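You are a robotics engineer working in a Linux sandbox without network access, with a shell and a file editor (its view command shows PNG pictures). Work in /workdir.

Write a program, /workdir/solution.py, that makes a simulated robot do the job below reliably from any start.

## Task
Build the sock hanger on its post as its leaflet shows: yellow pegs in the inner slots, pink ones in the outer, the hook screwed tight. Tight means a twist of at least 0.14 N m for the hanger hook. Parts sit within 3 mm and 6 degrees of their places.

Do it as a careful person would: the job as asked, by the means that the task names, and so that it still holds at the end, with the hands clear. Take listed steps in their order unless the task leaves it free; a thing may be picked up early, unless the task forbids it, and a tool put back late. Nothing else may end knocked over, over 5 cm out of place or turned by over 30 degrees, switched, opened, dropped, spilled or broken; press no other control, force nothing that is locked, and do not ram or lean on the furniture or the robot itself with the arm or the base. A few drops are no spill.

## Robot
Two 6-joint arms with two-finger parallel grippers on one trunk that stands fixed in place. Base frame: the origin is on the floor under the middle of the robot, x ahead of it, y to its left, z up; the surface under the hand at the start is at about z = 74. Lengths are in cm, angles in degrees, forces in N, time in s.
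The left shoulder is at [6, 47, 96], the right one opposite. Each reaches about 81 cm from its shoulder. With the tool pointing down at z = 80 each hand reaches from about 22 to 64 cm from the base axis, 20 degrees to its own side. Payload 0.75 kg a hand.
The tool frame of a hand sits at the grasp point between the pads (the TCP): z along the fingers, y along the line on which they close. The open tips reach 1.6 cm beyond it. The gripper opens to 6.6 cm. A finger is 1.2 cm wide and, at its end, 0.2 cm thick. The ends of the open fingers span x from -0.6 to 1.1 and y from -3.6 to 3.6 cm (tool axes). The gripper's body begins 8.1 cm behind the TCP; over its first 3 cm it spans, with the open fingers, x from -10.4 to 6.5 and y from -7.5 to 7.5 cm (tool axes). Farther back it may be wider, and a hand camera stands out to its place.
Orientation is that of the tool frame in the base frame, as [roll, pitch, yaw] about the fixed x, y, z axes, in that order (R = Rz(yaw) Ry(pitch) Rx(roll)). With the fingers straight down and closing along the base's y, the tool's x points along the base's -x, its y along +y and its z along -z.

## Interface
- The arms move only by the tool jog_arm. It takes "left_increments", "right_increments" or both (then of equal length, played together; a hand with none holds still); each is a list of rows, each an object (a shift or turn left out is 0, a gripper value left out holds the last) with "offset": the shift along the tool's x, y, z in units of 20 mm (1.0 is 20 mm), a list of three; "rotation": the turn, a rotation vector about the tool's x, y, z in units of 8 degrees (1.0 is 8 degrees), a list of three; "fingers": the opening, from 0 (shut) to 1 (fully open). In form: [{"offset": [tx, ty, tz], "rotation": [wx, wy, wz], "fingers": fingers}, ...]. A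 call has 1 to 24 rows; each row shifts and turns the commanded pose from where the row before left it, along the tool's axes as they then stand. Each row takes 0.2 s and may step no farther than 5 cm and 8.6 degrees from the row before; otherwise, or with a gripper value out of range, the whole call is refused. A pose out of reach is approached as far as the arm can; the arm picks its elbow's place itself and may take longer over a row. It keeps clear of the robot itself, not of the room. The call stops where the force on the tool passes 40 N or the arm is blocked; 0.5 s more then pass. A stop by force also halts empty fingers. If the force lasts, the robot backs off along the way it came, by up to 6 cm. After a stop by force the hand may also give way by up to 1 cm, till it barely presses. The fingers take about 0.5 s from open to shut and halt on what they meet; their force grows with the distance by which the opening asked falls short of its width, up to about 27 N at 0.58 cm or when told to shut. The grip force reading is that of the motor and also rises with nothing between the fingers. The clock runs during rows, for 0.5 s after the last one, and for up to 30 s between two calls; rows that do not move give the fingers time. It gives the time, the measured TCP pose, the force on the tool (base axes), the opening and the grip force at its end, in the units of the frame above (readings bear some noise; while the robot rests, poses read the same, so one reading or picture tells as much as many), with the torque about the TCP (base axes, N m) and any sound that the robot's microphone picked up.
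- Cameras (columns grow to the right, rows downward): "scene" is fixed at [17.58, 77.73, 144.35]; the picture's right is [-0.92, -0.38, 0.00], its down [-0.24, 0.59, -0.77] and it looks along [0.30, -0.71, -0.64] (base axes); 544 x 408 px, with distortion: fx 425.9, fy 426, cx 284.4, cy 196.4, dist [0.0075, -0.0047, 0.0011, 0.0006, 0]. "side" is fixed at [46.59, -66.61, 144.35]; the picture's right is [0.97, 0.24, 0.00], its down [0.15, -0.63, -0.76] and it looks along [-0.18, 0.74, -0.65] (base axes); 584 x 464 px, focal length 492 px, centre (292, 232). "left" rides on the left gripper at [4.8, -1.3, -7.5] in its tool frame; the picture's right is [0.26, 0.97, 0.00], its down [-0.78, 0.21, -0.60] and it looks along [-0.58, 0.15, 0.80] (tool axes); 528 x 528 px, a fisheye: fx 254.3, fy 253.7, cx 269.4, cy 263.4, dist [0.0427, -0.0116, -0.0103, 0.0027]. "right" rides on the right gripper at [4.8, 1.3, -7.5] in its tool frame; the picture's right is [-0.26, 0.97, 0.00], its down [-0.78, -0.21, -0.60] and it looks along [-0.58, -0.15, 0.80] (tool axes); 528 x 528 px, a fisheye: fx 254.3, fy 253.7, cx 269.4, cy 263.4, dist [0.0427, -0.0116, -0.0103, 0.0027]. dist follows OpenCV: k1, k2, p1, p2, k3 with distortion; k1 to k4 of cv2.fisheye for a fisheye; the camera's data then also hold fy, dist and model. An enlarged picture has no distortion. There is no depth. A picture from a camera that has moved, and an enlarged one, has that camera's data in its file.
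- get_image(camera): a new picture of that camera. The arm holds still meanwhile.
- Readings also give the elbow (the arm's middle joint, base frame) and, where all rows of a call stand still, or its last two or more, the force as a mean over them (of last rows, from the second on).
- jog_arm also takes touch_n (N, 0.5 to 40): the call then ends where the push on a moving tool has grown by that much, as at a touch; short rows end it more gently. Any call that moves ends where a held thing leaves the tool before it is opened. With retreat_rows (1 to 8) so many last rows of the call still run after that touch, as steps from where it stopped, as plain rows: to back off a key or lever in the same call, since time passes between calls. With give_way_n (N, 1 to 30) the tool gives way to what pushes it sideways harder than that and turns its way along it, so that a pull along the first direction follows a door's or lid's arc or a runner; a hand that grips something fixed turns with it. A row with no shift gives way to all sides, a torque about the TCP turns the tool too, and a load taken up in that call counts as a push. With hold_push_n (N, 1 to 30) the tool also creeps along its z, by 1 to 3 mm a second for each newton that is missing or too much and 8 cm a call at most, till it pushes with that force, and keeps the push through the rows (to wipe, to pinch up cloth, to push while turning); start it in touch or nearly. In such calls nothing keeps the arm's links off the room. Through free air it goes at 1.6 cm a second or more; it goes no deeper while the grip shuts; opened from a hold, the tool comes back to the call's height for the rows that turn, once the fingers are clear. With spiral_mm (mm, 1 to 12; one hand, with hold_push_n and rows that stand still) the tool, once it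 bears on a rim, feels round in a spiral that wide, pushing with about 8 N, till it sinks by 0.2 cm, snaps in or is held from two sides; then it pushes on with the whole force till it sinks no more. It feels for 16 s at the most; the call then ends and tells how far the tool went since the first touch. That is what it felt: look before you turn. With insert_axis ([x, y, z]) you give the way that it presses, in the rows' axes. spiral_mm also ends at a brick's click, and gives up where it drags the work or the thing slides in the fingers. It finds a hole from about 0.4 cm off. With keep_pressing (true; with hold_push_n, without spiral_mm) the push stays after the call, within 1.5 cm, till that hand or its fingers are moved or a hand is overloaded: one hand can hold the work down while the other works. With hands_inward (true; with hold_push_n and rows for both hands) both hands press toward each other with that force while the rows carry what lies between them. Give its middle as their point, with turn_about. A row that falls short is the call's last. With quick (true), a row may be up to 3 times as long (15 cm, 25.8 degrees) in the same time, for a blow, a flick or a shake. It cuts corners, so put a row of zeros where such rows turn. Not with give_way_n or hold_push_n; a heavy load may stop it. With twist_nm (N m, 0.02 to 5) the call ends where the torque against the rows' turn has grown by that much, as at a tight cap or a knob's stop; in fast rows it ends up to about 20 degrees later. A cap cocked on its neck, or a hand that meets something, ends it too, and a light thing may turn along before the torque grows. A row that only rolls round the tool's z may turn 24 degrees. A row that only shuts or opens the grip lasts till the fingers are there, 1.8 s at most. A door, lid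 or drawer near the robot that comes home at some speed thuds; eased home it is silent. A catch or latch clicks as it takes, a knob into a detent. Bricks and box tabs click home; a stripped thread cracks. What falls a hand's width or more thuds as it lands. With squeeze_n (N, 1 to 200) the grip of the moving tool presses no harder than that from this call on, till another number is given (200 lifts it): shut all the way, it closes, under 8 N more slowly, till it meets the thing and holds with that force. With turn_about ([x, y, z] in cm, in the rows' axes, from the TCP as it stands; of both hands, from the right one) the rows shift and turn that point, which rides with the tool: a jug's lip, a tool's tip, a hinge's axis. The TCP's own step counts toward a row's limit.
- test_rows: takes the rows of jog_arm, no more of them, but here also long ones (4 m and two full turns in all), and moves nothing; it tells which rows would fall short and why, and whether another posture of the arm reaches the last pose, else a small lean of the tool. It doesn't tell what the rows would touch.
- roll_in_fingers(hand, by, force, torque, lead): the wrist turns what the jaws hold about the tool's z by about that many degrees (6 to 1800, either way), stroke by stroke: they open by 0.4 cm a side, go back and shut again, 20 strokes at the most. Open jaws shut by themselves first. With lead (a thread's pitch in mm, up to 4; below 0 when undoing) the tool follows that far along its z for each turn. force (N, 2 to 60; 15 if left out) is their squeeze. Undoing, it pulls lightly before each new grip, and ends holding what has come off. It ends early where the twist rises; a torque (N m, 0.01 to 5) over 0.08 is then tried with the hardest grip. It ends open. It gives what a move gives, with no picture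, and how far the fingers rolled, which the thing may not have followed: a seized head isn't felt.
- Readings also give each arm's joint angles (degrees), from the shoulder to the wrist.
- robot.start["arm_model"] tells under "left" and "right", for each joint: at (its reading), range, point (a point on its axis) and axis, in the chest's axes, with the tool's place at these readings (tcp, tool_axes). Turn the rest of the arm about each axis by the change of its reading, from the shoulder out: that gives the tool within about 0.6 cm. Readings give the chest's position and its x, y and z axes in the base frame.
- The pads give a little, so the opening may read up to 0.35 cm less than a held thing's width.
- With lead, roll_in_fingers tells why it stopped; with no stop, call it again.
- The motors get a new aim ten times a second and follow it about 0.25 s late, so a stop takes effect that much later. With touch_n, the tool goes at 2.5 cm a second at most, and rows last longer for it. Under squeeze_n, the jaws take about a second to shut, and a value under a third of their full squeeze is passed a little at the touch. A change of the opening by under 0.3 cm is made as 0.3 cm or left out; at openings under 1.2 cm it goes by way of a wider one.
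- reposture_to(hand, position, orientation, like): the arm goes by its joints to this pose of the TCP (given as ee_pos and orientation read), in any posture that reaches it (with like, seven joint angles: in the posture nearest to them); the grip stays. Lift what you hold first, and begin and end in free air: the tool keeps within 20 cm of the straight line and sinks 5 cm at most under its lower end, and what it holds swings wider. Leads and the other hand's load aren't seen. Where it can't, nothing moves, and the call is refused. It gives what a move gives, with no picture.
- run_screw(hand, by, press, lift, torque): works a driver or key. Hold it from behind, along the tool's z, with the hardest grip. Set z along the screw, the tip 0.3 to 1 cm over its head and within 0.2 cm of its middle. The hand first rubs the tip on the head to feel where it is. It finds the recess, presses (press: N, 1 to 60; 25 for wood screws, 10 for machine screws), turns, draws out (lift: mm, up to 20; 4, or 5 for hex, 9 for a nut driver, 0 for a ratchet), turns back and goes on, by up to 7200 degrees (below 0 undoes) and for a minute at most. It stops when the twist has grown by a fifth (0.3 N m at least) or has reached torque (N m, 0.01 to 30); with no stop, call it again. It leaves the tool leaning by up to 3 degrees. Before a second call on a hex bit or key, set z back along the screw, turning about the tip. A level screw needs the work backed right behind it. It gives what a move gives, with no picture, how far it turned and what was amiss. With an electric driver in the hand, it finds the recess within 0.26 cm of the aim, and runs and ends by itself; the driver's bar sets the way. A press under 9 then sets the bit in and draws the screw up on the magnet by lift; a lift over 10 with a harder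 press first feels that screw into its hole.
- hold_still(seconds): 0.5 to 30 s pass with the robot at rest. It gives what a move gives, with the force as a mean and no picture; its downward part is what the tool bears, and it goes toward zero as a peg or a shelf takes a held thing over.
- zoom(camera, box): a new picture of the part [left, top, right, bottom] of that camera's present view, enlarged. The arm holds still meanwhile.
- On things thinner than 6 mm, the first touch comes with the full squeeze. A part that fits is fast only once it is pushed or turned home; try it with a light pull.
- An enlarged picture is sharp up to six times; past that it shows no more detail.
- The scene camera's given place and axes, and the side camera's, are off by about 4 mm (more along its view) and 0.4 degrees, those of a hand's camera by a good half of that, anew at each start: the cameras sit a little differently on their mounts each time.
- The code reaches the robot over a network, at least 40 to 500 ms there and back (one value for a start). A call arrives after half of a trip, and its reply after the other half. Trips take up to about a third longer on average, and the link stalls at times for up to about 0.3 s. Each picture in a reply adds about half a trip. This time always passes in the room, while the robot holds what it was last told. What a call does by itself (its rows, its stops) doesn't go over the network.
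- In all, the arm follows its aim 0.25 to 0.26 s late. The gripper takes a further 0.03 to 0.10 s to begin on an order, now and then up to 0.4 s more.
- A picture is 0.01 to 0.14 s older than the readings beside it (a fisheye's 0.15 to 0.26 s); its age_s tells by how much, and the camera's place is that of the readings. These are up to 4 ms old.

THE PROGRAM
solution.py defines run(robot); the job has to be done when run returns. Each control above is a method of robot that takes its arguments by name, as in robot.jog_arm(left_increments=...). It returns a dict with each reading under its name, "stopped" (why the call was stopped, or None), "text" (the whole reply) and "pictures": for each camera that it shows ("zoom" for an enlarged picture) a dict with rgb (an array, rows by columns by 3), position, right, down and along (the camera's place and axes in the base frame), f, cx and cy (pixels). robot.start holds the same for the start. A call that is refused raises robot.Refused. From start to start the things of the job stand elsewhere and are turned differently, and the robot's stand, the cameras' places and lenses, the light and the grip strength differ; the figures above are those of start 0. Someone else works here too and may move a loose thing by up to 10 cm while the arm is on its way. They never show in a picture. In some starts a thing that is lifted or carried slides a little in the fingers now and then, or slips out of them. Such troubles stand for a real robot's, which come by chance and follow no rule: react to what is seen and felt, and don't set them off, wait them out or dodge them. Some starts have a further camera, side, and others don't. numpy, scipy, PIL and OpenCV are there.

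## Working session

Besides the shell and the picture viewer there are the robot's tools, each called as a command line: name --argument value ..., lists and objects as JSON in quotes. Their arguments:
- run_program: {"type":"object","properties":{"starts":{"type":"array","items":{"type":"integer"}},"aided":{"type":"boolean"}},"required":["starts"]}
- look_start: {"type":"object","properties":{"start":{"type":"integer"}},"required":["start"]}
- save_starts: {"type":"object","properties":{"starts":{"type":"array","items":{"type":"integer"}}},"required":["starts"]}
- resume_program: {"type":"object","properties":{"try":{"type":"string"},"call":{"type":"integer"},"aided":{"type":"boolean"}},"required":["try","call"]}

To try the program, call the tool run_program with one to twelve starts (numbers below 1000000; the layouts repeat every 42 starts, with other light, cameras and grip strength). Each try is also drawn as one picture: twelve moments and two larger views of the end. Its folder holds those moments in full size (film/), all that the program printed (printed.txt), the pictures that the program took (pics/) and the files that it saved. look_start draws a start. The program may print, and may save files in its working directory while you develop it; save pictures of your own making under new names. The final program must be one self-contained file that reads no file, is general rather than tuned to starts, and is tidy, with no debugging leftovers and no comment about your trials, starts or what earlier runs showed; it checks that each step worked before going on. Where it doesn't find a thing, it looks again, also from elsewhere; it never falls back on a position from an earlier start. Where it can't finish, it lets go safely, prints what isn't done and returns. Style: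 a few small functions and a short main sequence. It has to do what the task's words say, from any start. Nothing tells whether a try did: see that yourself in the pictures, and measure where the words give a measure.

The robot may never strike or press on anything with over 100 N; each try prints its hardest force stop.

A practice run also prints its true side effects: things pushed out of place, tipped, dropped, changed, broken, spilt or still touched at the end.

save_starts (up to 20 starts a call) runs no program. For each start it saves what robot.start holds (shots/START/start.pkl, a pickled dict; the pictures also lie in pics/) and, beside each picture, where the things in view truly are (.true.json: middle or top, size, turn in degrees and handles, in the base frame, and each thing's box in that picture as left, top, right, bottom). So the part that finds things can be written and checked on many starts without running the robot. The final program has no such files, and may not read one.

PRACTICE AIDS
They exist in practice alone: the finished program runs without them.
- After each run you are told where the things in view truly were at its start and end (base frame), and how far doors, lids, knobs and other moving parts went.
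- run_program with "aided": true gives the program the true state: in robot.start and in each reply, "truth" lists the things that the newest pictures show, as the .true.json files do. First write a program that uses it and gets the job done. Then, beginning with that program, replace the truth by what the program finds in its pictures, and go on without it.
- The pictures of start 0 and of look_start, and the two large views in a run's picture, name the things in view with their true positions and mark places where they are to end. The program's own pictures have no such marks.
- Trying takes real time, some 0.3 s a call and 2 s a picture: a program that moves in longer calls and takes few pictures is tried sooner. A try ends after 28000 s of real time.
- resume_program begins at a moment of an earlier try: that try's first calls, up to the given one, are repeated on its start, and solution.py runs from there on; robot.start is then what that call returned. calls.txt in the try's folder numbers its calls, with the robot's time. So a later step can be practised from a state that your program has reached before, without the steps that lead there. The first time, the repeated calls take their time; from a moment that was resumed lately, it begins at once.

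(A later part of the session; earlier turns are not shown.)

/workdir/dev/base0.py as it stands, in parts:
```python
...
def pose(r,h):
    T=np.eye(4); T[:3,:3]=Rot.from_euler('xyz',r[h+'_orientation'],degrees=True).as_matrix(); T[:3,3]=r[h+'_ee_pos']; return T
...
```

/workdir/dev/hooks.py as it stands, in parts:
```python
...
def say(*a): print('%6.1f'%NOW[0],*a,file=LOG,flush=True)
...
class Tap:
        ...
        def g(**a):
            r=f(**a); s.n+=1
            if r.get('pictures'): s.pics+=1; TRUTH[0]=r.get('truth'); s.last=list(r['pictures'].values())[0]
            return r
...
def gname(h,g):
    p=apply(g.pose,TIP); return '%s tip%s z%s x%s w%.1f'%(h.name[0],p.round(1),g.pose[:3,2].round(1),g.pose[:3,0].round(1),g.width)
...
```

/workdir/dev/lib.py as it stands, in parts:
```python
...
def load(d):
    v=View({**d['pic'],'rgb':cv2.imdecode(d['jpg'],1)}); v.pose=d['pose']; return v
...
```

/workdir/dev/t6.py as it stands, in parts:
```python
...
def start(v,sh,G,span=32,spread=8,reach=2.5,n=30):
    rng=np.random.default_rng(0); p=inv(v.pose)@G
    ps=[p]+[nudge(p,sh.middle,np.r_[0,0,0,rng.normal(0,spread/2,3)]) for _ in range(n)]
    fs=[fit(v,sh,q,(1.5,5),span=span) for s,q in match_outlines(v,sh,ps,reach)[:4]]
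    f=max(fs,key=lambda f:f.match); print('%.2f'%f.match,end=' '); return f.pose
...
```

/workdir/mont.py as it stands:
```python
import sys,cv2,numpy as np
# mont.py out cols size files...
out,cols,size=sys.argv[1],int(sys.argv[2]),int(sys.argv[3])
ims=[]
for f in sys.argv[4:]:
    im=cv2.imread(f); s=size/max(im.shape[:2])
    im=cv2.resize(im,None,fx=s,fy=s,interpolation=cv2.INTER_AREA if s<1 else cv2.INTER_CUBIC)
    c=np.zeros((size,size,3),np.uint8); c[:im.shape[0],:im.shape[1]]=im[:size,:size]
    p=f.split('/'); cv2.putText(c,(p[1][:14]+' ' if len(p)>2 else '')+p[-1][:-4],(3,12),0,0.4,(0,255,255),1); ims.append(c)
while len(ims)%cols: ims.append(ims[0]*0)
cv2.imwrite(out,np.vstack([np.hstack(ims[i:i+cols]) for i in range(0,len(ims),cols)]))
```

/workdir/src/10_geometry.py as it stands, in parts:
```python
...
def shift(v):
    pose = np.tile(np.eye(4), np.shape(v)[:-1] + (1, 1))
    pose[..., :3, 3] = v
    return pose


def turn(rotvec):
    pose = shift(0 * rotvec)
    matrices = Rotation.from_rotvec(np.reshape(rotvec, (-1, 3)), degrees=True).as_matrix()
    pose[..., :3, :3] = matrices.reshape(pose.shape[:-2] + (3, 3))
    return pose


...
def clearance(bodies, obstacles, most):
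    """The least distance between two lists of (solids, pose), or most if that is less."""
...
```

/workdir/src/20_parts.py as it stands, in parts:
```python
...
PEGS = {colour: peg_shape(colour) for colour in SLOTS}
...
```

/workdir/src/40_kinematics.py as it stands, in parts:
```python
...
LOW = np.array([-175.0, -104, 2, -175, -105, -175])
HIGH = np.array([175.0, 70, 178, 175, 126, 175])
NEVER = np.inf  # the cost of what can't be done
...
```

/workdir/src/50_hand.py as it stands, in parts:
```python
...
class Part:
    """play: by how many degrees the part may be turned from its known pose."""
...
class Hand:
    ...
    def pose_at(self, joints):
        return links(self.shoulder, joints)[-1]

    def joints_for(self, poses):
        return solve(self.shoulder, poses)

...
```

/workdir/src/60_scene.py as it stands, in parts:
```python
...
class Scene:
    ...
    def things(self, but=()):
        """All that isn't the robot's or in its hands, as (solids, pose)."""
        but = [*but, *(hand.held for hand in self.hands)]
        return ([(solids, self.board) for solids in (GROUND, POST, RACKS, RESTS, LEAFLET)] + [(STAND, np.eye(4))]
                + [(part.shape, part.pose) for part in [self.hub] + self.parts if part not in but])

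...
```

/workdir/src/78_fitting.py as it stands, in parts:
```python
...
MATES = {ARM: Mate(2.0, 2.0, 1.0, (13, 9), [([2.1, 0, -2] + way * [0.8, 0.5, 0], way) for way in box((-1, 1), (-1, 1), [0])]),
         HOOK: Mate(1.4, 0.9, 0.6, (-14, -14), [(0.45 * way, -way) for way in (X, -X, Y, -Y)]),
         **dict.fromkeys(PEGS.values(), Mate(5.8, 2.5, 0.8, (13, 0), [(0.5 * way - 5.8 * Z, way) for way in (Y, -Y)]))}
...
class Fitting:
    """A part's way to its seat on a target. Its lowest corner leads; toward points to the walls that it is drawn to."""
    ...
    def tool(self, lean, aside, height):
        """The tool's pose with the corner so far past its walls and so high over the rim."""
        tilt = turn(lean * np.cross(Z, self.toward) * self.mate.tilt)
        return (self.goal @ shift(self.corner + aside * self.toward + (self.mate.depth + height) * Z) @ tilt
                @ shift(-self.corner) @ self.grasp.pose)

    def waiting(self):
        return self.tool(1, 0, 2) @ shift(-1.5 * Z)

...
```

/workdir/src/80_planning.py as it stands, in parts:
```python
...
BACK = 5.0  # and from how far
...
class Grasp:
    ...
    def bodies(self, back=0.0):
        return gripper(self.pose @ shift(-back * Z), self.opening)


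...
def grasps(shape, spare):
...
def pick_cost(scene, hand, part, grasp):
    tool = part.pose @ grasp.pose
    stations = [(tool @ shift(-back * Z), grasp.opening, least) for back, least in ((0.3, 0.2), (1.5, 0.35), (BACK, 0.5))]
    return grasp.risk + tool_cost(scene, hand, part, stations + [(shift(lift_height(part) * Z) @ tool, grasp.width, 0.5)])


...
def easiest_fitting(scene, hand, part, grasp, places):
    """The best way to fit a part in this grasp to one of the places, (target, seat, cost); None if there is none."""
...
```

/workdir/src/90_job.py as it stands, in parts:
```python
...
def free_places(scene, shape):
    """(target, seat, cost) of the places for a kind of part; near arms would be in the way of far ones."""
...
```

```bash
cd /workdir && cat dev/hooks.py dev/x18.py dev/env.py dev/u11.py dev/u21.py dev/st.py
```

```text
import pickle,time,traceback
np.set_printoptions(precision=2,suppress=True,linewidth=250)
LOG=open('log.txt','w'); DUMP=[]; TRUTH=[None]; NOW=[0.0]
def say(*a): print('%6.1f'%NOW[0],*a,file=LOG,flush=True)
def pp(T): return '%s %s'%(T[:3,3],rotvec(T).round(1))
_jog=Hand.jog
def jog(self,rows,**o):
    r=_jog(self,rows,**o); NOW[0]=self.reply['t']; T=self.pose_at(self.target)
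    say(self.name[0],len(rows),o or '','q',self.joints.round(),'p',self.pose[:3,3],'err',self.pose[:3,3]-T[:3,3],'lag',self.aim-self.reading,'F',self.reply[self.name+'_ft_force'],self.reply[self.name+'_moment'],'w',self.opening,r or '')
    if o or r: say('   TEXT',[l for l in self.reply['text'].split('\n') if not any(k in l for k in('_ee_pos','_orientation','_ft_force','_moment','_grip_','_joint angles','_elbow','chest ')) and not l.startswith('t:')])
    return r
Hand.jog=jog
class Tap:
    def __init__(s,robot): s.__dict__.update(r=robot,n=0,pics=0,start=robot.start,Refused=robot.Refused); TRUTH[0]=robot.start.get('truth')
    def __getattr__(s,k):
        f=getattr(s.r,k)
        def g(**a):
            r=f(**a); s.n+=1
            if r.get('pictures'): s.pics+=1; TRUTH[0]=r.get('truth'); s.last=list(r['pictures'].values())[0]
            return r
        return g
_look=Hand.look
def look(self,points=None):
    v=_look(self,points); v.id=len(DUMP); v.hand=self.name
    DUMP.append(dict(hand=self.name,pic={k:x for k,x in self.robot.last.items() if k!='rgb'},jpg=cv2.imencode('.png',v.rgb)[1],pose=v.pose,mount=self.mount,opening=self.opening,truth=TRUTH[0],call=self.robot.n,t=NOW[0],fits=[]))
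    say('LOOK',v.id,self.name,'call',self.robot.n); return v
Hand.look=look
def dump(): pickle.dump(DUMP,open('views.pkl','wb'))
def truth(name): return [t for t in TRUTH[0] or [] if name in t['name']]
def sname(s): return {HUB:'HUB',ARM:'ARM',HOOK:'HOOK',PEGS['yellow']:"PEGS['yellow']",PEGS['pink']:"PEGS['pink']"}.get(s)
LASTFIT=[]
_fit=fit
def fit(view,shape,pose,*a,**k):
    f=_fit(view,shape,pose,*a,**k); LASTFIT.append(f); return f
_locate=locate
def locate(scene,hand,view,part,*a,**k):
    LASTFIT.clear(); r=_locate(scene,hand,view,part,*a,**k); f=max(LASTFIT,key=lambda f:f.match)
    DUMP[view.id]['fits'].append((sname(part.shape),f.pose,f.match,f.share,inv(view.pose)@part.pose)); T=view.pose@f.pose; m=part.shape.middle
    say('  locate',sname(part.shape),'n',len(LASTFIT),'m %.2f s %.2f'%(f.match,f.share),'mid',apply(T,m),'moved',apply(T,m)-apply(part.pose,m),rotvec(T@inv(part.pose)).round(1),'' if r is not None else 'REJECTED'); return r
SHAPES={'HUB':HUB,'ARM':ARM,'HOOK':HOOK,"PEGS['yellow']":PEGS['yellow'],"PEGS['pink']":PEGS['pink']}
import io
class _P(pickle.Pickler):
    def persistent_id(s,o):
        if isinstance(o,Shape): return 'S'+sname(o)
        if isinstance(o,Tap): return 'robot'
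        if isinstance(o,View): return 'view'
        if isinstance(o,Scene): return None
def _state(o): return o.__dict__
def checkpoint(scene,tag='',**extra):
    r=scene.hands[0].robot; allp=[scene.hub]+scene.parts
    def enc(v):
        if isinstance(v,Part): return ('#part',allp.index(v))
        if isinstance(v,Shape): return ('#shape',sname(v))
        if isinstance(v,Hand): return ('#hand',scene.hands.index(v))
        if isinstance(v,Grasp): return ('#grasp',dict(v.__dict__))
        if isinstance(v,(list,tuple)): return ('#seq',type(v)==list,[enc(x) for x in v])
        if isinstance(v,dict): return ('#dict',[(enc(k),enc(x)) for k,x in v.items()])
        return v
    E=lambda o,skip=():{k:enc(v) for k,v in o.__dict__.items() if k not in skip}
    st=dict(parts=[E(p) for p in allp],hands=[E(h,('robot','lens','reply')) for h in scene.hands],lens=[{k:x for k,x in h.lens.__dict__.items() if k not in('rgb','image','masks','screens')} for h in scene.hands],scene=E(scene,('hands','hub','parts')),extra={k:enc(v) for k,v in extra.items()},n=r.n)
    pickle.dump(st,open('state_%d.pkl'%r.n,'wb')); say('CHECKPOINT',r.n,tag)
def restore(robot,st):
    scene=Scene.__new__(Scene); robot.n=st['n']; allp=[Part.__new__(Part) for _ in st['parts']]; scene.hands=[Hand.__new__(Hand) for _ in range(2)]
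    def dec(v):
        if isinstance(v,tuple) and v and isinstance(v[0],str):
            if v[0]=='#part': return allp[v[1]]
            if v[0]=='#shape': return SHAPES[v[1]]
            if v[0]=='#hand': return scene.hands[v[1]]
            if v[0]=='#grasp': g=Grasp.__new__(Grasp); g.__dict__.update(v[1]); return g
            if v[0]=='#seq': return (list if v[1] else tuple)(dec(x) for x in v[2])
            if v[0]=='#dict': return {dec(k):dec(x) for k,x in v[1]}
        return v
    for o,d in zip(allp+scene.hands+[scene],st['parts']+st['hands']+[st['scene']]): o.__dict__.update({k:dec(v) for k,v in d.items()})
    scene.hub,scene.parts=allp[0],allp[1:]; scene.hub.seated,scene.hub.play=True,1.5
    for h in scene.hands: h.__dict__.setdefault('grasp',None)
    scene.__dict__.setdefault('hints',[])
    for h,l in zip(scene.hands,st['lens']):
        h.robot=robot; h.lens=View.__new__(View); h.lens.__dict__.update(l,rgb=np.zeros((528,528,3),np.uint8)); h.update(robot.start)
    return scene,{k:dec(v) for k,v in st['extra'].items()}
STATE=None; LASTPART=[None]
_flook=Fitting.look
def flook(self):
    r=_flook(self); rel=inv(self.goal)@self.part.pose
    say('FIT past',r[0],'h %.2f'%r[1],'rot',rotvec(rel).round(1),'F',self.hand.reply[self.hand.name+'_ft_force'],'goal',self.goal[:3,3],rotvec(inv(self.target.pose@self.seat)@self.goal).round(1)); return r
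Fitting.look=flook
def traced(name,show=lambda r:r,owner=None):
    g=getattr(owner,name) if owner else globals()[name]
    def f(*a,**k):
        t0=time.process_time()
        try: r=g(*a,**k)
        except Trouble as t: say('STEP',name,'TROUBLE',t); raise
        say('STEP',name,show(r),'cpu %.1f'%(time.process_time()-t0)); return r
    setattr(owner,name,f) if owner else globals().__setitem__(name,f)
def gname(h,g):
    p=apply(g.pose,TIP); return '%s tip%s z%s x%s w%.1f'%(h.name[0],p.round(1),g.pose[:3,2].round(1),g.pose[:3,0].round(1),g.width)
def showplan(r):
    part,chain,f=r; LASTPART[0]=part; return '%s %s | %s | cost %.1f seat %s entry %s'%(sname(part.shape),apply(part.pose,part.shape.middle).round(1),' > '.join(gname(*h) for h in chain),f.cost,apply(f.goal,part.shape.middle).round(1),f.toward)
traced('choose',showplan)
for n in ('pick_up','hand_over','insert','recover','stroke','screw','survey','put_down'): traced(n)
for n in ('enter','push','inspect'): traced(n,owner=Fitting)
_identify=identify
def identify(scene,view,shape,spot):
    LASTFIT.clear(); t0=time.process_time(); r=_identify(scene,view,shape,spot); d=DUMP[-1]; fs=sorted(LASTFIT,key=lambda f:-f.match)
    f=fs[0] if r is None else min(fs,key=lambda f:sum(gap(d['pose']@f.pose,r)))
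    d['fits'].append((sname(shape),f.pose,f.match,f.share,None)); d['spot']=spot; d['board']=scene.board; d['known']=[(sname(p.shape),p.pose) for p in scene.parts]; d['ok']=r is not None
    T=d['pose']@f.pose; c=apply(T,shape.middle); ts=truth({ARM:'hanger arm',HOOK:'hook'}.get(shape,shape.colour+' peg')); t=min(ts,key=lambda t:norm(c-t['centre']),default=None)
    say('IDENT',len(DUMP)-1,sname(shape),'m %.2f s %.2f'%(f.match,f.share),c,'tilt %.0f'%angle(T[:3,2],Z),'OK' if r is not None else 'NONE','true',t and (c-t['centre'],t['tilt']),'cpu %.1f'%(time.process_time()-t0)); return r
def true_all():
    return {t['name']+str(t['centre']):t for d in DUMP for t in d['truth'] or []}

_ud=upside_down
def upside_down(view,pose):
    r=_ud(view,pose)
    if r: say('STEP FLIPPED view',getattr(view,'id',None))
    return r
def report(scene): return ''.join(str(len(seated(scene,s))) for s in NEEDED)
def run(robot):
    robot=Tap(robot); t0=time.time()
    try:
        if STATE: scene,_=restore(robot,STATE)
        else:
            scene=Scene(robot); get_ready(scene); say('STEP missing',[sname(s) for s in missing(scene)]); checkpoint(scene,'survey')
        if not any(p.seated for p in scene.parts): stand_hook(scene); checkpoint(scene,'stood')
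        for shape,count in NEEDED.items():
            while len(seated(scene,shape))<count:
                bring(scene,shape,free_places(scene,shape),insert); part=LASTPART[0]; say('STEP truth',[(t['name'][:10],t['centre'],t['tilt']) for t in TRUTH[0] or [] if norm(t['centre']-apply(part.pose,shape.middle))<3.5]); checkpoint(scene,NAMES[shape])
            if shape is HOOK and not getattr(scene,'tight',0): screw(scene,seated(scene,HOOK)[0]); scene.tight=1; checkpoint(scene,'tight')
        for hand in scene.hands: scene.park(hand)
        print('DONE',end=' ')
    except Exception as e: say(traceback.format_exc()); print('EXC',repr(e)[:80],end=' ')
    finally: print(report(scene),'cpu %.0f real %.0f'%(time.process_time(),time.time()-t0)); dump()
import glob,pickle,time,json,sys
for f in sorted(glob.glob('src/*.py'))+['dev/viz.py']: exec(compile(open(f).read(),f,'exec'))
def P(r,h):
    T=shift(r[h+'_ee_pos']); T[:3,:3]=Rotation.from_euler('xyz',r[h+'_orientation'],degrees=True).as_matrix(); return T
# offline planning on surveyed states
exec(open('dev/env.py').read())
import os; os.chdir('/tmp'); exec(open('/workdir/dev/hooks.py').read()); os.chdir('/workdir')
def say(*a): print(' '.join(' '.join(map(str,a)).split()).replace('[ ','[').replace(' ]',']'),flush=True)
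def offline(f):
    st=pickle.load(open(f,'rb')); s=int(f.split('start')[1].split('/')[0])
    class R: start=pickle.load(open(f'shots/{s%42}/start.pkl','rb'))
    sc,ex=restore(R,st)
    for h in sc.hands: h.joints=h.target=h.home; h.pose=h.pose_at(h.home)
    sc.parts=[p if p.seated else new_part(sc,p.shape,p.pose) for p in sc.parts]
    return sc
def first_state(run): return min(glob.glob(run+'/state_*.pkl'),key=lambda f:int(f.split('_')[-1][:-4]))
if __name__=='__main__':
  for s in eval(sys.argv[1]):
    sc=offline(first_state(sorted(r for r in glob.glob(f'runs/*_start{s}') if glob.glob(r+'/state_*.pkl') and r>='runs/020' and (r.startswith('runs/020') or 'STEP missing' in open(r+'/log.txt').read()))[-1])); print('START',s,sc.hub.pose[:3,3])
    for shape in ([ARM]*4+[HOOK]+[PEGS['yellow']]*4+[PEGS['pink']]*4)[:int(sys.argv[2]) if sys.argv[2:] else 13]:
        try: part,chain,f=choose(sc,shape,free_places(sc,shape))
        except Trouble: continue
        part.pose,part.seated=f.goal,True
__name__='x'; exec(open('dev/u11.py').read())
def last_state(run): return max(glob.glob(run+'/state_*.pkl'),key=lambda f:int(f.split('_')[-1][:-4]))
for r in sys.argv[1:]:
    sc=offline(last_state('runs/'+r)); shape=next(s for s in NEEDED if len(seated(sc,s))<NEEDED[s]); places=free_places(sc,shape)
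    print(r,sname(shape),'hub',sc.hub.pose[:3,3],'places',[apply(t.pose@s,shape.middle).round(0) for t,s,_ in places][:4])
    for p in sc.parts:
        if p.shape is shape and not p.seated:
            say(' part',apply(p.pose,shape.middle).round(1),'x',p.pose[:3,0].round(2),'z',p.pose[:3,2].round(2))
            for sp in SPARES:
                G=grasps(shape,sp)
                picks=[(h,g) for h in sc.hands for g in G if pick_cost(sc,h,p,g)<NEVER]
                ends=[(h,g) for h in sc.hands for g in G if g.awkward<NEVER and easiest_fitting(sc,h,p,g,places)]
                say('  spare',sp,'picks',[sum(a is h for a,_ in picks) for h in sc.hands],'ends',[sum(a is h for a,_ in ends) for h in sc.hands],'plan',bool(plan(sc,p,places,sp)))
            for hg in picks[:4]: say('     pick',gname(*hg))
            for hg in ends[:4]: say('     end',gname(*hg))
# compact story of runs
import re,sys,glob
for r in sys.argv[1:]:
  for f in sorted(glob.glob(r+'/log.txt'),key=lambda f:int(re.search(r'start(\d+)',f)[1])):
    out=[]; last=None
    for l in open(f):
        m=re.match(r'\s*([\d.]+) STEP (\w+) (.*)',l)
        if not m:
            if re.match(r'\w*(Error|Refused)',l): out.append('!!'+l.strip()[:80])
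            continue
        t,k,rest=m.groups(); t=int(float(t))
        if 'TROUBLE' in rest:
            msg='[%d %s:%s]'%(t,k,rest[8:].replace('the ','')[:34])
            if rest==last and k=='choose': continue
            out.append(msg); last=rest
        elif k=='choose': cur=rest.split()[0].replace("PEGS['",'')[0].upper(); last=None
        elif k=='pick_up': out.append(' '+cur)
        elif k=='hand_over': out.append('>')
        elif k=='enter': out.append('+' if 'True' in rest else '-')
        elif k=='inspect': v=rest.split()[0]; out.append('(None)' if v=='None' else '(%.1f)'%float(v) if abs(float(v))>0.35 else '')
        elif k=='stroke': out.append('T' if 'True' in rest else 's')
        elif k=='put_down': out.append('v')
        elif k=='FLIPPED': out.append('F')
        elif k=='missing': out.append(rest.strip('[]'))
    print(f.split('/')[1],''.join(out),'t=%d'%t)
```

```bash
cd /workdir && python - <<'E'
import json,glob
d=json.load(open(sorted(glob.glob('shots/2/pics/*scene*.true.json'))[0]))
for t in (d if isinstance(d,list) else d['things']): print({k:v for k,v in t.items() if k!='box'})
E
cat dev/u17.py
```

```text
{'name': 'hanger arm', 'centre': [70.6, 27.5, 75.5], 'size': [13.7, 2.2, 3.0], 'yaw': 82.0, 'tilt': 180, 'foot_top_z': [74.0, 77.0]}
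{'name': 'hanger arm', 'centre': [63.1, -0.3, 75.5], 'size': [13.7, 2.2, 3.0], 'yaw': -94.0, 'tilt': 9, 'foot_top_z': [72.9, 78.1]}
{'name': 'hanger arm', 'centre': [46.2, 25.3, 76.8], 'size': [13.7, 2.2, 3.0], 'yaw': -90.0, 'tilt': 0, 'foot_top_z': [75.3, 78.3]}
{'name': 'hanger arm', 'centre': [33.6, 30.4, 75.1], 'size': [13.7, 2.2, 3.0], 'yaw': -112.0, 'tilt': 13, 'foot_top_z': [72.1, 78.2]}
{'name': 'yellow peg', 'centre': [57.7, -25.0, 79.0], 'size': [2.2, 1.4, 7.0], 'yaw': -90.0, 'tilt': 0, 'foot_top_z': [75.5, 82.5]}
{'name': 'yellow peg', 'centre': [57.7, -35.0, 79.0], 'size': [2.2, 1.4, 7.0], 'yaw': -90.0, 'tilt': 0, 'foot_top_z': [75.5, 82.5]}
{'name': 'yellow peg', 'centre': [49.7, -40.0, 79.0], 'size': [2.2, 1.4, 7.0], 'yaw': -90.0, 'tilt': 0, 'foot_top_z': [75.5, 82.5]}
{'name': 'yellow peg', 'centre': [49.7, -30.0, 79.0], 'size': [2.2, 1.4, 7.0], 'yaw': -90.0, 'tilt': 0, 'foot_top_z': [75.5, 82.5]}
{'name': 'pink peg', 'centre': [57.7, -30.0, 79.0], 'size': [2.2, 1.4, 7.0], 'yaw': -90.0, 'tilt': 0, 'foot_top_z': [75.5, 82.5]}
{'name': 'pink peg', 'centre': [57.7, -40.0, 79.0], 'size': [2.2, 1.4, 7.0], 'yaw': -90.0, 'tilt': 0, 'foot_top_z': [75.5, 82.5]}
{'name': 'pink peg', 'centre': [49.7, -25.0, 79.0], 'size': [2.2, 1.4, 7.0], 'yaw': -90.0, 'tilt': 0, 'foot_top_z': [75.5, 82.5]}
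{'name': 'pink peg', 'centre': [49.7, -35.0, 79.0], 'size': [2.2, 1.4, 7.0], 'yaw': -90.0, 'tilt': 0, 'foot_top_z': [75.5, 82.5]}
{'name': 'hanger hook', 'centre': [36.6, -30.0, 77.2], 'size': [5.6, 5.6, 10.2], 'yaw': 157.0, 'tilt': 85, 'foot_top_z': [74.0, 80.4]}
{'name': 'hanger hub', 'centre': [50.2, -4.0, 83.4], 'size': [7.2, 7.2, 7.0], 'yaw': -45.0, 'tilt': 0, 'foot_top_z': [79.9, 86.9]}
{'name': 'sock hanger board', 'centre': [50.7, -4.0, 77.8], 'size': [82.0, 33.6, 7.6], 'yaw': -90.0, 'tilt': 0, 'foot_top_z': [74.0, 81.6]}
__name__='x'; exec(open('dev/u11.py').read())
from collections import Counter
def why(sc,p):
    h=sc.hands[0] if p.shape is ARM else sc.hands[1]; m=apply(p.pose,p.shape.middle); out=unit((m-h.shoulder)*[1,1,0])
    print('mid',m.round(1),'r',norm((m-h.shoulder)[:2]).round(1),'x',p.pose[:3,0].round(2),'z',p.pose[:3,2].round(2),'x.out',(p.pose[:3,0]@out).round(2),'board',apply(inv(sc.board),m).round(1))
    res=[]; c=Counter()
    for g in grasps(p.shape,0.9):
        tool=p.pose@g.pose; T=np.array([tool@shift(-b*Z) for b in (0.3,1.5,BACK)]+[shift(4*Z)@tool]); J=h.joints_for(T); st=strain(J)
        if st.max()==NEVER:
            c['strain']+=1
            if tool[2,2]>-0.3: continue
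        rooms=[min((clearance(h.bodies(j,g.opening)[:3],[o],1),k) for k,o in enumerate(sc.things([p]))) for j in h.joints_for(T[:1])] if st[0]<NEVER else [(clearance(gripper(T[0],g.opening),sc.things([p]),1),-1)]
        lo=np.maximum(LOW+5,[-90,-90,30,-180,13,-180]); viol=np.maximum(lo-J,J-(HIGH-5)).max(0)
        res.append((max(viol.max(),0)/10+max(0,0.2-rooms[0][0])*3,gname(h,g),g.risk,J[0].round(),viol.round().clip(0),rooms[0]))
    for r in sorted(res,key=lambda r:r[0])[:int(sys.argv[2])]: say('  ',*[round(float(x),2) if isinstance(x,float) else x for x in r])
for s in eval(sys.argv[1]):
    sc=offline(first_state(sorted(r for r in glob.glob(f'runs/*_start{s}') if glob.glob(r+'/state_*.pkl') and r>='runs/020' and (r.startswith('runs/020') or 'STEP missing' in open(r+'/log.txt').read()))[-1]))
    for p in sc.parts:
        if p.shape is ARM:
            n=[sum(pick_cost(sc,h,p,g)<NEVER for h in sc.hands for g in grasps(ARM,sp)) for sp in SPARES]
            print(s,n)
            if not n[1]: why(sc,p)
```

```bash
cd /workdir && cp -r src old/src_033 && cat > dev/v1.py <<'E'
# synthetic scenes from the truth: feasibility of every peg slot
__name__='x'; exec(open('dev/u11.py').read())
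def true_things(s):
    out={}
    for f in glob.glob(f'shots/{s}/pics/*.true.json'):
        d=json.load(open(f))
        for t in (d if isinstance(d,list) else d['things']): out[t['name']+str(t['centre'])]=t
    return list(out.values())
def synthetic(s,hookyaw=0,hubyaw=0):
    class R: start=pickle.load(open(f'shots/{s}/start.pkl','rb'))
    sc=Scene(R); T=true_things(s)
    for h in sc.hands: h.joints=h.target=h.home; h.pose=h.pose_at(h.home)
    hub=next(t for t in T if 'hub' in t['name']); sc.hub.pose=shift([*hub['centre'][:2],84.5])@turn((hubyaw-45)*Z)
    for k in range(4): p=Part(ARM,sc.hub.pose@turn(90*k*Z)); p.seated=True; sc.parts.append(p)
    p=Part(HOOK,sc.hub.pose@shift(Z)@turn(hookyaw*Z)); p.seated=True; sc.parts.append(p)
    for t in T:
        if 'peg' in t['name']: sc.parts.append(Part(PEGS[t['name'].split()[0]],shift([*t['centre'][:2],81.3])@turn(t['yaw']*Z)))
    return sc
HUBS={}
for s in range(42):
    T=true_things(s); hub=next(t for t in T if 'hub' in t['name']); HUBS.setdefault(tuple(hub['centre'][:2]),[]).append(s)
if sys.argv[0].endswith('v1.py'):
  print(sorted(HUBS.items()))
  for hub,ss in sorted(HUBS.items()):
    sc=synthetic(ss[0],45); row=[]
    for colour,shape in PEGS.items():
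        part=next(p for p in sc.parts if p.shape is shape); places=free_places(sc,shape)
        for k in range(4):
            ends=[(h,g,w) for h in sc.hands for g in grasps(shape,1.6) if g.awkward<NEVER and (w:=easiest_fitting(sc,h,part,g,places[2*k:2*k+2]))]
            row.append('%2d/%-2d'%tuple(sum(e[0] is h for e in ends) for h in sc.hands))
    picks=[sum(pick_cost(sc,sc.hands[1],p,g)<NEVER for g in grasps(p.shape,1.6)) for p in sc.parts if not p.seated]
    print(hub,' '.join(row),'picks',picks,flush=True)
E
time python dev/v1.py
```

```text
[((40.2, -4.0), [15, 28, 34, 41]), ((40.2, 6.0), [0]), ((45.2, -9.0), [13]), ((45.2, -4.0), [4, 19, 26, 31, 37, 38]), ((45.2, 1.0), [3, 5, 6, 16, 20, 36]), ((45.2, 6.0), [18, 24, 27, 35, 39]), ((45.2, 11.0), [1, 23, 29, 32]), ((50.2, -9.0), [17]), ((50.2, -4.0), [2, 12, 21, 40]), ((50.2, 1.0), [7, 25, 30, 33]), ((50.2, 6.0), [11]), ((50.2, 11.0), [9, 14, 22]), ((55.2, -4.0), [8]), ((55.2, 1.0), [10])]
(40.2, -4.0)  0/72 14/0  148/82 64/130  0/68 16/4  158/76 48/118 picks [np.int64(34), np.int64(47), np.int64(42), np.int64(45), np.int64(41), np.int64(38), np.int64(39), np.int64(52)]
(40.2, 6.0)  2/22 88/0  128/60 84/158  4/16 102/0  126/48 88/150 picks [np.int64(29), np.int64(46), np.int64(48), np.int64(43), np.int64(37), np.int64(46), np.int64(35), np.int64(53)]
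(45.2, -9.0)  0/82 16/0  80/74 54/112  0/96 16/4  156/96 48/108 picks [np.int64(33), np.int64(40), np.int64(37), np.int64(43), np.int64(39), np.int64(37), np.int64(38), np.int64(45)]
(45.2, -4.0)  0/28 14/0  128/66 70/104  0/60 14/0  150/80 64/112 picks [np.int64(33), np.int64(45), np.int64(40), np.int64(44), np.int64(39), np.int64(39), np.int64(38), np.int64(51)]
(45.2, 1.0)  0/14 14/0  124/74 74/134  0/36 54/0  138/64 80/132 picks [np.int64(27), np.int64(45), np.int64(46), np.int64(44), np.int64(37), np.int64(44), np.int64(38), np.int64(52)]
(45.2, 6.0)  0/16 52/0  112/70 62/112  0/16 84/0  114/52 88/138 picks [np.int64(23), np.int64(43), np.int64(47), np.int64(42), np.int64(31), np.int64(44), np.int64(32), np.int64(50)]
(45.2, 11.0)  2/10 94/0  112/54 92/80  4/12 112/0  114/30 94/150 picks [np.int64(17), np.int64(37), np.int64(47), np.int64(36), np.int64(27), np.int64(42), np.int64(30), np.int64(48)]
(50.2, -9.0)  0/70  0/0  56/12 44/126  0/72  0/0  88/58 38/146 picks [np.int64(27), np.int64(39), np.int64(37), np.int64(44), np.int64(34), np.int64(33), np.int64(36), np.int64(45)]
(50.2, -4.0)  0/56 16/0  32/46 54/86  0/68 38/0  124/86 56/118 picks [np.int64(23), np.int64(40), np.int64(40), np.int64(42), np.int64(31), np.int64(38), np.int64(36), np.int64(52)]
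(50.2, 1.0)  0/16 30/0  62/54 50/20  0/40 70/0  108/70 70/100 picks [np.int64(17), np.int64(37), np.int64(47), np.int64(40), np.int64(27), np.int64(39), np.int64(32), np.int64(48)]
(50.2, 6.0)  0/12 70/0  100/46 24/48  0/4  86/0  118/54 74/130 picks [np.int64(15), np.int64(33), np.int64(45), np.int64(36), np.int64(21), np.int64(36), np.int64(29), np.int64(46)]
(50.2, 11.0)  0/0  80/0  144/22 22/56  0/0  90/0  152/16 68/74 picks [np.int64(11), np.int64(27), np.int64(45), np.int64(33), np.int64(19), np.int64(32), np.int64(25), np.int64(42)]
(55.2, -4.0)  0/64 10/0  12/16 22/40  0/56 38/0  16/46 42/124 picks [np.int64(13), np.int64(25), np.int64(40), np.int64(38), np.int64(21), np.int64(25), np.int64(29), np.int64(48)]
(55.2, 1.0)  0/24 44/0  16/14 14/16  0/32 66/0  94/34 46/76 picks [np.int64(8), np.int64(23), np.int64(45), np.int64(33), np.int64(17), np.int64(25), np.int64(25), np.int64(44)]
real	2m48.944s
user	2m48.325s
sys	0m0.136s
```

```bash
cd /workdir && cat > dev/v2.py <<'E'
exec(open('dev/v1.py').read())
s,k,hi=map(int,sys.argv[1:4]); sc=synthetic(s,45); shape=PEGS['yellow']; part=next(p for p in sc.parts if p.shape is shape); places=free_places(sc,shape)[2*k:2*k+2]; h=sc.hands[hi]
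res=[]
for g in grasps(shape,1.6):
  for pl in places[:1]:
    for e in MATES[shape].entries:
        f=Fitting(sc,h,part,g,*pl,e); home=f.tool(0,0,-2.5)
        T=np.array([home,f.tool(1,0,-0.5),f.waiting(),home@shift(-BACK*Z)]); J=h.joints_for(T)
        lo=np.maximum(LOW+5,[-90,-90,30,-180,13,-180]); viol=np.maximum(lo-J,J-(HIGH-5)).max(0).clip(0)
        rooms=[clearance(h.bodies(j,g.opening),sc.things([part]),1.5) for j in J] if viol.max()<10 else None
        res.append((viol.sum(),gname(h,g),round(g.awkward,1),e[1],'j3',J[:,2].round(),'j4',J[:,3].round(),'j5',J[:,4].round(),'j6',J[:,5].round(),np.round(rooms or [],1)))
for r in sorted(res,key=lambda r:r[0])[:14]: say(*r)
E
python dev/v2.py 17 1 0
```

```text
4.412691758330613 l tip[0. -0.4 0.2] z[0. -0.7 -0.7] x[0. 0.7 -0.7] w2.2 0.6 [0. 1. 0.] j3 [52. 72. 75. 65.] j4 [1. 3. 3. 1.] j5 [33. 9. 11. 31.] j6 [-1. -4. -3. -1.] [1.5 1.5 1.5 1.5]
4.763897375829265 l tip[0. -0. 0.6] z[0. -0.7 -0.7] x[0. 0.7 -0.7] w2.2 0.6 [0. 1. 0.] j3 [53. 74. 76. 66.] j4 [1. 4. 3. 1.] j5 [33. 8. 11. 31.] j6 [-1. -4. -3. -1.] [1.5 1.5 1.5 1.5]
7.032953805856941 l tip[0. -0.4 -2.9] z[0. -0.7 -0.7] x[0. 0.7 -0.7] w1.5 1.6 [0. 1. 0.] j3 [54. 71. 74. 68.] j4 [1. 5. 4. 1.] j5 [29. 6. 8. 26.] j6 [-1. -5. -4. -1.] [0.1 1.5 1.5 1.5]
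7.335182675147577 l tip[0. -0.1 -2.6] z[0. -0.7 -0.7] x[0. 0.7 -0.7] w1.5 1.6 [0. 1. 0.] j3 [55. 72. 75. 68.] j4 [1. 5. 4. 1.] j5 [29. 6. 8. 26.] j6 [-1. -5. -4. -1.] [0.3 1.5 1.5 1.5]
9.029879397338647 l tip[0. -0.4 0.5] z[0. -1. -0.3] x[0. -0.3 1.] w2.2 1.6 [0. 1. 0.] j3 [79. 85. 90. 94.] j4 [178. 179. 179. 179.] j5 [21. 40. 40. 27.] j6 [1. 1. 1. 1.] [1.5 1.5 1.5 1.5]
9.036038978025545 l tip[0. 0.1 0.6] z[0. -1. -0.3] x[0. -0.3 1.] w2.2 1.6 [0. 1. 0.] j3 [81. 87. 92. 95.] j4 [178. 179. 179. 179.] j5 [22. 41. 41. 28.] j6 [1. 1. 1. 1.] [1.5 1.5 1.5 1.5]
9.075748353486716 l tip[0. -0.4 -2.6] z[0. -1. -0.3] x[0. -0.3 1.] w1.5 2.6 [0. 1. 0.] j3 [78. 82. 88. 94.] j4 [179. 179. 179. 179.] j5 [24. 42. 42. 31.] j6 [1. 1. 1. 1.] [0.1 0.6 1.5 1.5]
9.080042994041605 l tip[0. -0.1 -2.5] z[0. -1. -0.3] x[0. -0.3 1.] w1.5 2.6 [0. 1. 0.] j3 [80. 83. 89. 95.] j4 [179. 179. 179. 179.] j5 [25. 43. 43. 31.] j6 [1. 1. 1. 1.] [0.2 0.6 1.5 1.5]
9.126495793413227 l tip[0. 0.1 0.6] z[0. -1. -0.] x[0. -0. 1.] w2.2 2.2 [-0. -1. -0.] j3 [81. 76. 81. 96.] j4 [179. 178. 178. 179.] j5 [43. 20. 19. 52.] j6 [1. 1. 2. 1.] [1.4 1.5 1.5 1.4]
9.126542574811623 l tip[0. -0.4 0.6] z[0. -1. -0.] x[0. -0. 1.] w2.2 2.2 [-0. -1. -0.] j3 [80. 75. 79. 95.] j4 [179. 178. 178. 179.] j5 [42. 19. 18. 51.] j6 [1. 2. 2. 1.] [1.4 1.5 1.5 1.4]
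9.160385143157384 l tip[0. 0. -2.5] z[0. -1. -0.] x[0. -0. 1.] w1.5 3.2 [-0. -1. -0.] j3 [79. 78. 83. 94.] j4 [179. 179. 179. 179.] j5 [46. 24. 24. 55.] j6 [1. 1. 1. 0.] [-0.1 1.5 1.5 -0.7]
9.160811935196165 l tip[0. -0.4 -2.5] z[0. -1. -0.] x[0. -0. 1.] w1.5 3.2 [-0. -1. -0.] j3 [78. 77. 82. 93.] j4 [179. 179. 178. 179.] j5 [45. 24. 23. 54.] j6 [1. 1. 1. 0.] [-0.3 1.5 1.5 -0.9]
9.296439145518207 l tip[0. -0.4 0.6] z[0. -1. -0.] x[0. -0. 1.] w2.2 2.2 [0. 1. 0.] j3 [80. 81. 87. 95.] j4 [179. 179. 179. 179.] j5 [42. 59. 60. 51.] j6 [1. 0. 1. 1.] [1.4 0.7 1.5 1.4]
9.296478855754685 l tip[0. 0.1 0.6] z[0. -1. -0.] x[0. -0. 1.] w2.2 2.2 [0. 1. 0.] j3 [81. 82. 88. 96.] j4 [179. 179. 179. 179.] j5 [43. 60. 61. 52.] j6 [1. 0. 0. 1.] [1.4 0.6 1.5 1.4]
```

```bash
cd /workdir
python - <<'E'
import json,glob
import numpy as np
for s in range(42):
    out={}
    for f in glob.glob(f'shots/{s}/pics/*.true.json'):
        d=json.load(open(f))
        for t in (d if isinstance(d,list) else d['things']): out[t['name']+str(t['centre'])]=t
    T=list(out.values()); hub=np.array(next(t for t in T if 'hub' in t['name'])['centre'])
    L=[t for t in T if not any(k in t['name'] for k in('arm','peg','hook','hub','board'))]
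    far=[(t['centre'],t['yaw'],t['tilt'],round(float(np.hypot(t['centre'][0]-6,t['centre'][1]-47)))) for t in T if 'arm' in t['name'] and np.hypot(t['centre'][0]-6,t['centre'][1]-47)>55]
    print(s,hub[:2],[(t['name'][:8],(t['centre']-hub).round(0).tolist(),t['size'],t['yaw'],t['tilt']) for t in L],far)
E
python mont.py a.png 2 700 shots/2/pics/*scene.png shots/8/pics/*scene.png shots/2/pics/*side.png shots/10/pics/*scene.png 2>&1 | tail -1; ls shots/2/pics shots/8/pics
```

```text
0 [40.2  6. ] [] [([53.8, 14.0, 75.5], -101.0, 9, 58)]
1 [45.2 11. ] [] [([56.5, 20.1, 75.5], -54.0, 9, 57)]
2 [50.2 -4. ] [] [([70.6, 27.5, 75.5], 82.0, 180, 67), ([63.1, -0.3, 75.5], -94.0, 9, 74)]
3 [45.2  1. ] [] [([58.4, 24.5, 75.5], 87.0, 9, 57)]
4 [45.2 -4. ] [] [([52.6, 13.8, 75.5], -179.0, 9, 57)]
5 [45.2  1. ] [('sock han', [28.0, 1.0, 4.0], [42.0, 19.3, 26.5], -91.0, 0)] []
6 [45.2  1. ] [] [([53.6, 8.4, 75.5], -93.0, 9, 61)]
7 [50.2  1. ] [('new impe', [9.0, -78.0, -8.0], [4.0, 4.0, 2.5], -90.0, 0)] [([60.5, 24.3, 76.7], 94.0, 3, 59)]
8 [55.2 -4. ] [] [([49.2, 8.3, 75.5], -31.0, 9, 58), ([64.6, 9.7, 75.5], 40.0, 9, 69)]
9 [50.2 11. ] [] [([67.3, 46.1, 75.0], -174.0, 5, 61)]
10 [55.2  1. ] [('new impe', [9.0, -78.0, -8.0], [4.0, 4.0, 2.5], -90.0, 0)] [([69.9, 28.2, 76.0], -139.0, 90, 67)]
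11 [50.2  6. ] [] [([61.3, 36.0, 76.4], 175.0, 180, 56)]
12 [50.2 -4. ] [] [([67.0, 30.4, 75.1], -5.0, 13, 63), ([56.6, 20.5, 76.0], -107.0, 90, 57), ([41.4, -3.8, 75.5], -109.0, 9, 62)]
13 [45.2 -9. ] [] [([49.4, 4.4, 75.5], 16.0, 9, 61)]
14 [50.2 11. ] [] [([56.4, 20.4, 75.5], -71.0, 9, 57)]
15 [40.2 -4. ] [] [([44.8, 7.4, 75.5], -10.0, 9, 55), ([32.0, -5.7, 75.5], -118.0, 9, 59)]
16 [45.2  1. ] [] []
17 [50.2 -9. ] [] [([56.5, 16.2, 76.4], 88.0, 180, 59), ([45.4, -2.3, 75.5], -154.0, 9, 63)]
18 [45.2  6. ] [] []
19 [45.2 -4. ] [] [([62.2, 26.8, 76.5], -169.0, 172, 60)]
20 [45.2  1. ] [] [([60.9, 26.9, 76.0], -48.0, 90, 58)]
21 [50.2 -4. ] [] [([65.2, 28.1, 76.4], -82.0, 180, 62), ([58.4, 10.9, 75.5], 11.0, 9, 64)]
22 [50.2 11. ] [] [([62.7, 49.8, 75.1], 120.0, 13, 57), ([59.4, 25.9, 75.5], -88.0, 9, 57), ([69.3, 36.9, 75.1], -21.0, 13, 64)]
23 [45.2 11. ] [('sock han', [29.0, 2.0, 4.0], [42.0, 19.3, 26.5], -91.0, 0)] []
24 [45.2  6. ] [] [([66.6, 41.8, 75.5], 76.0, 180, 61)]
25 [50.2  1. ] [('new impe', [9.0, -78.0, -8.0], [4.0, 4.0, 2.5], -90.0, 0)] [([61.9, 25.5, 75.4], 8.0, 10, 60)]
26 [45.2 -4. ] [] [([59.0, 25.5, 75.0], -173.0, 5, 57), ([54.0, 3.9, 75.5], -110.0, 9, 65)]
27 [45.2  6. ] [] []
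28 [40.2 -4. ] [('sock han', [29.0, 1.0, 4.0], [42.0, 19.3, 26.5], -89.0, 0)] [([34.1, -9.2, 75.5], -75.0, 9, 63)]
29 [45.2 11. ] [] [([56.0, 11.4, 75.5], -95.0, 9, 61)]
30 [50.2  1. ] [] [([57.5, 13.4, 75.5], -42.0, 9, 61)]
31 [45.2 -4. ] [] [([49.9, 3.2, 75.5], -8.0, 9, 62)]
32 [45.2 11. ] [] []
33 [50.2  1. ] [] [([65.7, 33.7, 75.5], 105.0, 9, 61)]
34 [40.2 -4. ] [('sock han', [32.0, -2.0, 4.0], [42.0, 19.3, 26.5], -101.0, 0)] []
35 [45.2  6. ] [] [([54.8, 17.1, 75.5], -12.0, 9, 57)]
36 [45.2  1. ] [] [([60.0, 30.2, 76.2], 145.0, 10, 57)]
37 [45.2 -4. ] [] [([56.9, 19.3, 76.0], -99.0, 90, 58), ([41.3, 1.7, 75.5], -16.0, 9, 57)]
38 [45.2 -4. ] [] [([51.9, -9.1, 75.5], -85.0, 9, 72)]
39 [45.2  6. ] [] []
40 [50.2 -4. ] [] [([60.3, -4.3, 75.5], -82.0, 9, 75)]
41 [40.2 -4. ] [] [([53.2, 7.0, 75.5], -73.0, 9, 62)]
shots/2/pics:
000_left.json
000_left.png
000_left.true.json
000_right.json
000_right.png
000_right.true.json
000_scene.json
000_scene.png
000_scene.true.json
000_side.json
000_side.png
000_side.true.json

shots/8/pics:
000_left.json
000_left.png
000_left.true.json
000_right.json
000_right.png
000_right.true.json
000_scene.json
000_scene.png
000_scene.true.json
000_side.json
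000_side.png
000_side.true.json
```

```bash
cd /workdir && cat mont.py; python mont.py a.png 2 750 shots/2/pics/000_scene.png shots/8/pics/000_scene.png shots/2/pics/000_side.png shots/40/pics/000_scene.png
```

```text
import sys,cv2,numpy as np
# mont.py out cols size files...
out,cols,size=sys.argv[1],int(sys.argv[2]),int(sys.argv[3])
ims=[]
for f in sys.argv[4:]:
    im=cv2.imread(f); s=size/max(im.shape[:2])
    im=cv2.resize(im,None,fx=s,fy=s,interpolation=cv2.INTER_AREA if s<1 else cv2.INTER_CUBIC)
    c=np.zeros((size,size,3),np.uint8); c[:im.shape[0],:im.shape[1]]=im[:size,:size]
    p=f.split('/'); cv2.putText(c,(p[1][:14]+' ' if len(p)>2 else '')+p[-1][:-4],(3,12),0,0.4,(0,255,255),1); ims.append(c)
while len(ims)%cols: ims.append(ims[0]*0)
cv2.imwrite(out,np.vstack([np.hstack(ims[i:i+cols]) for i in range(0,len(ims),cols)]))
```

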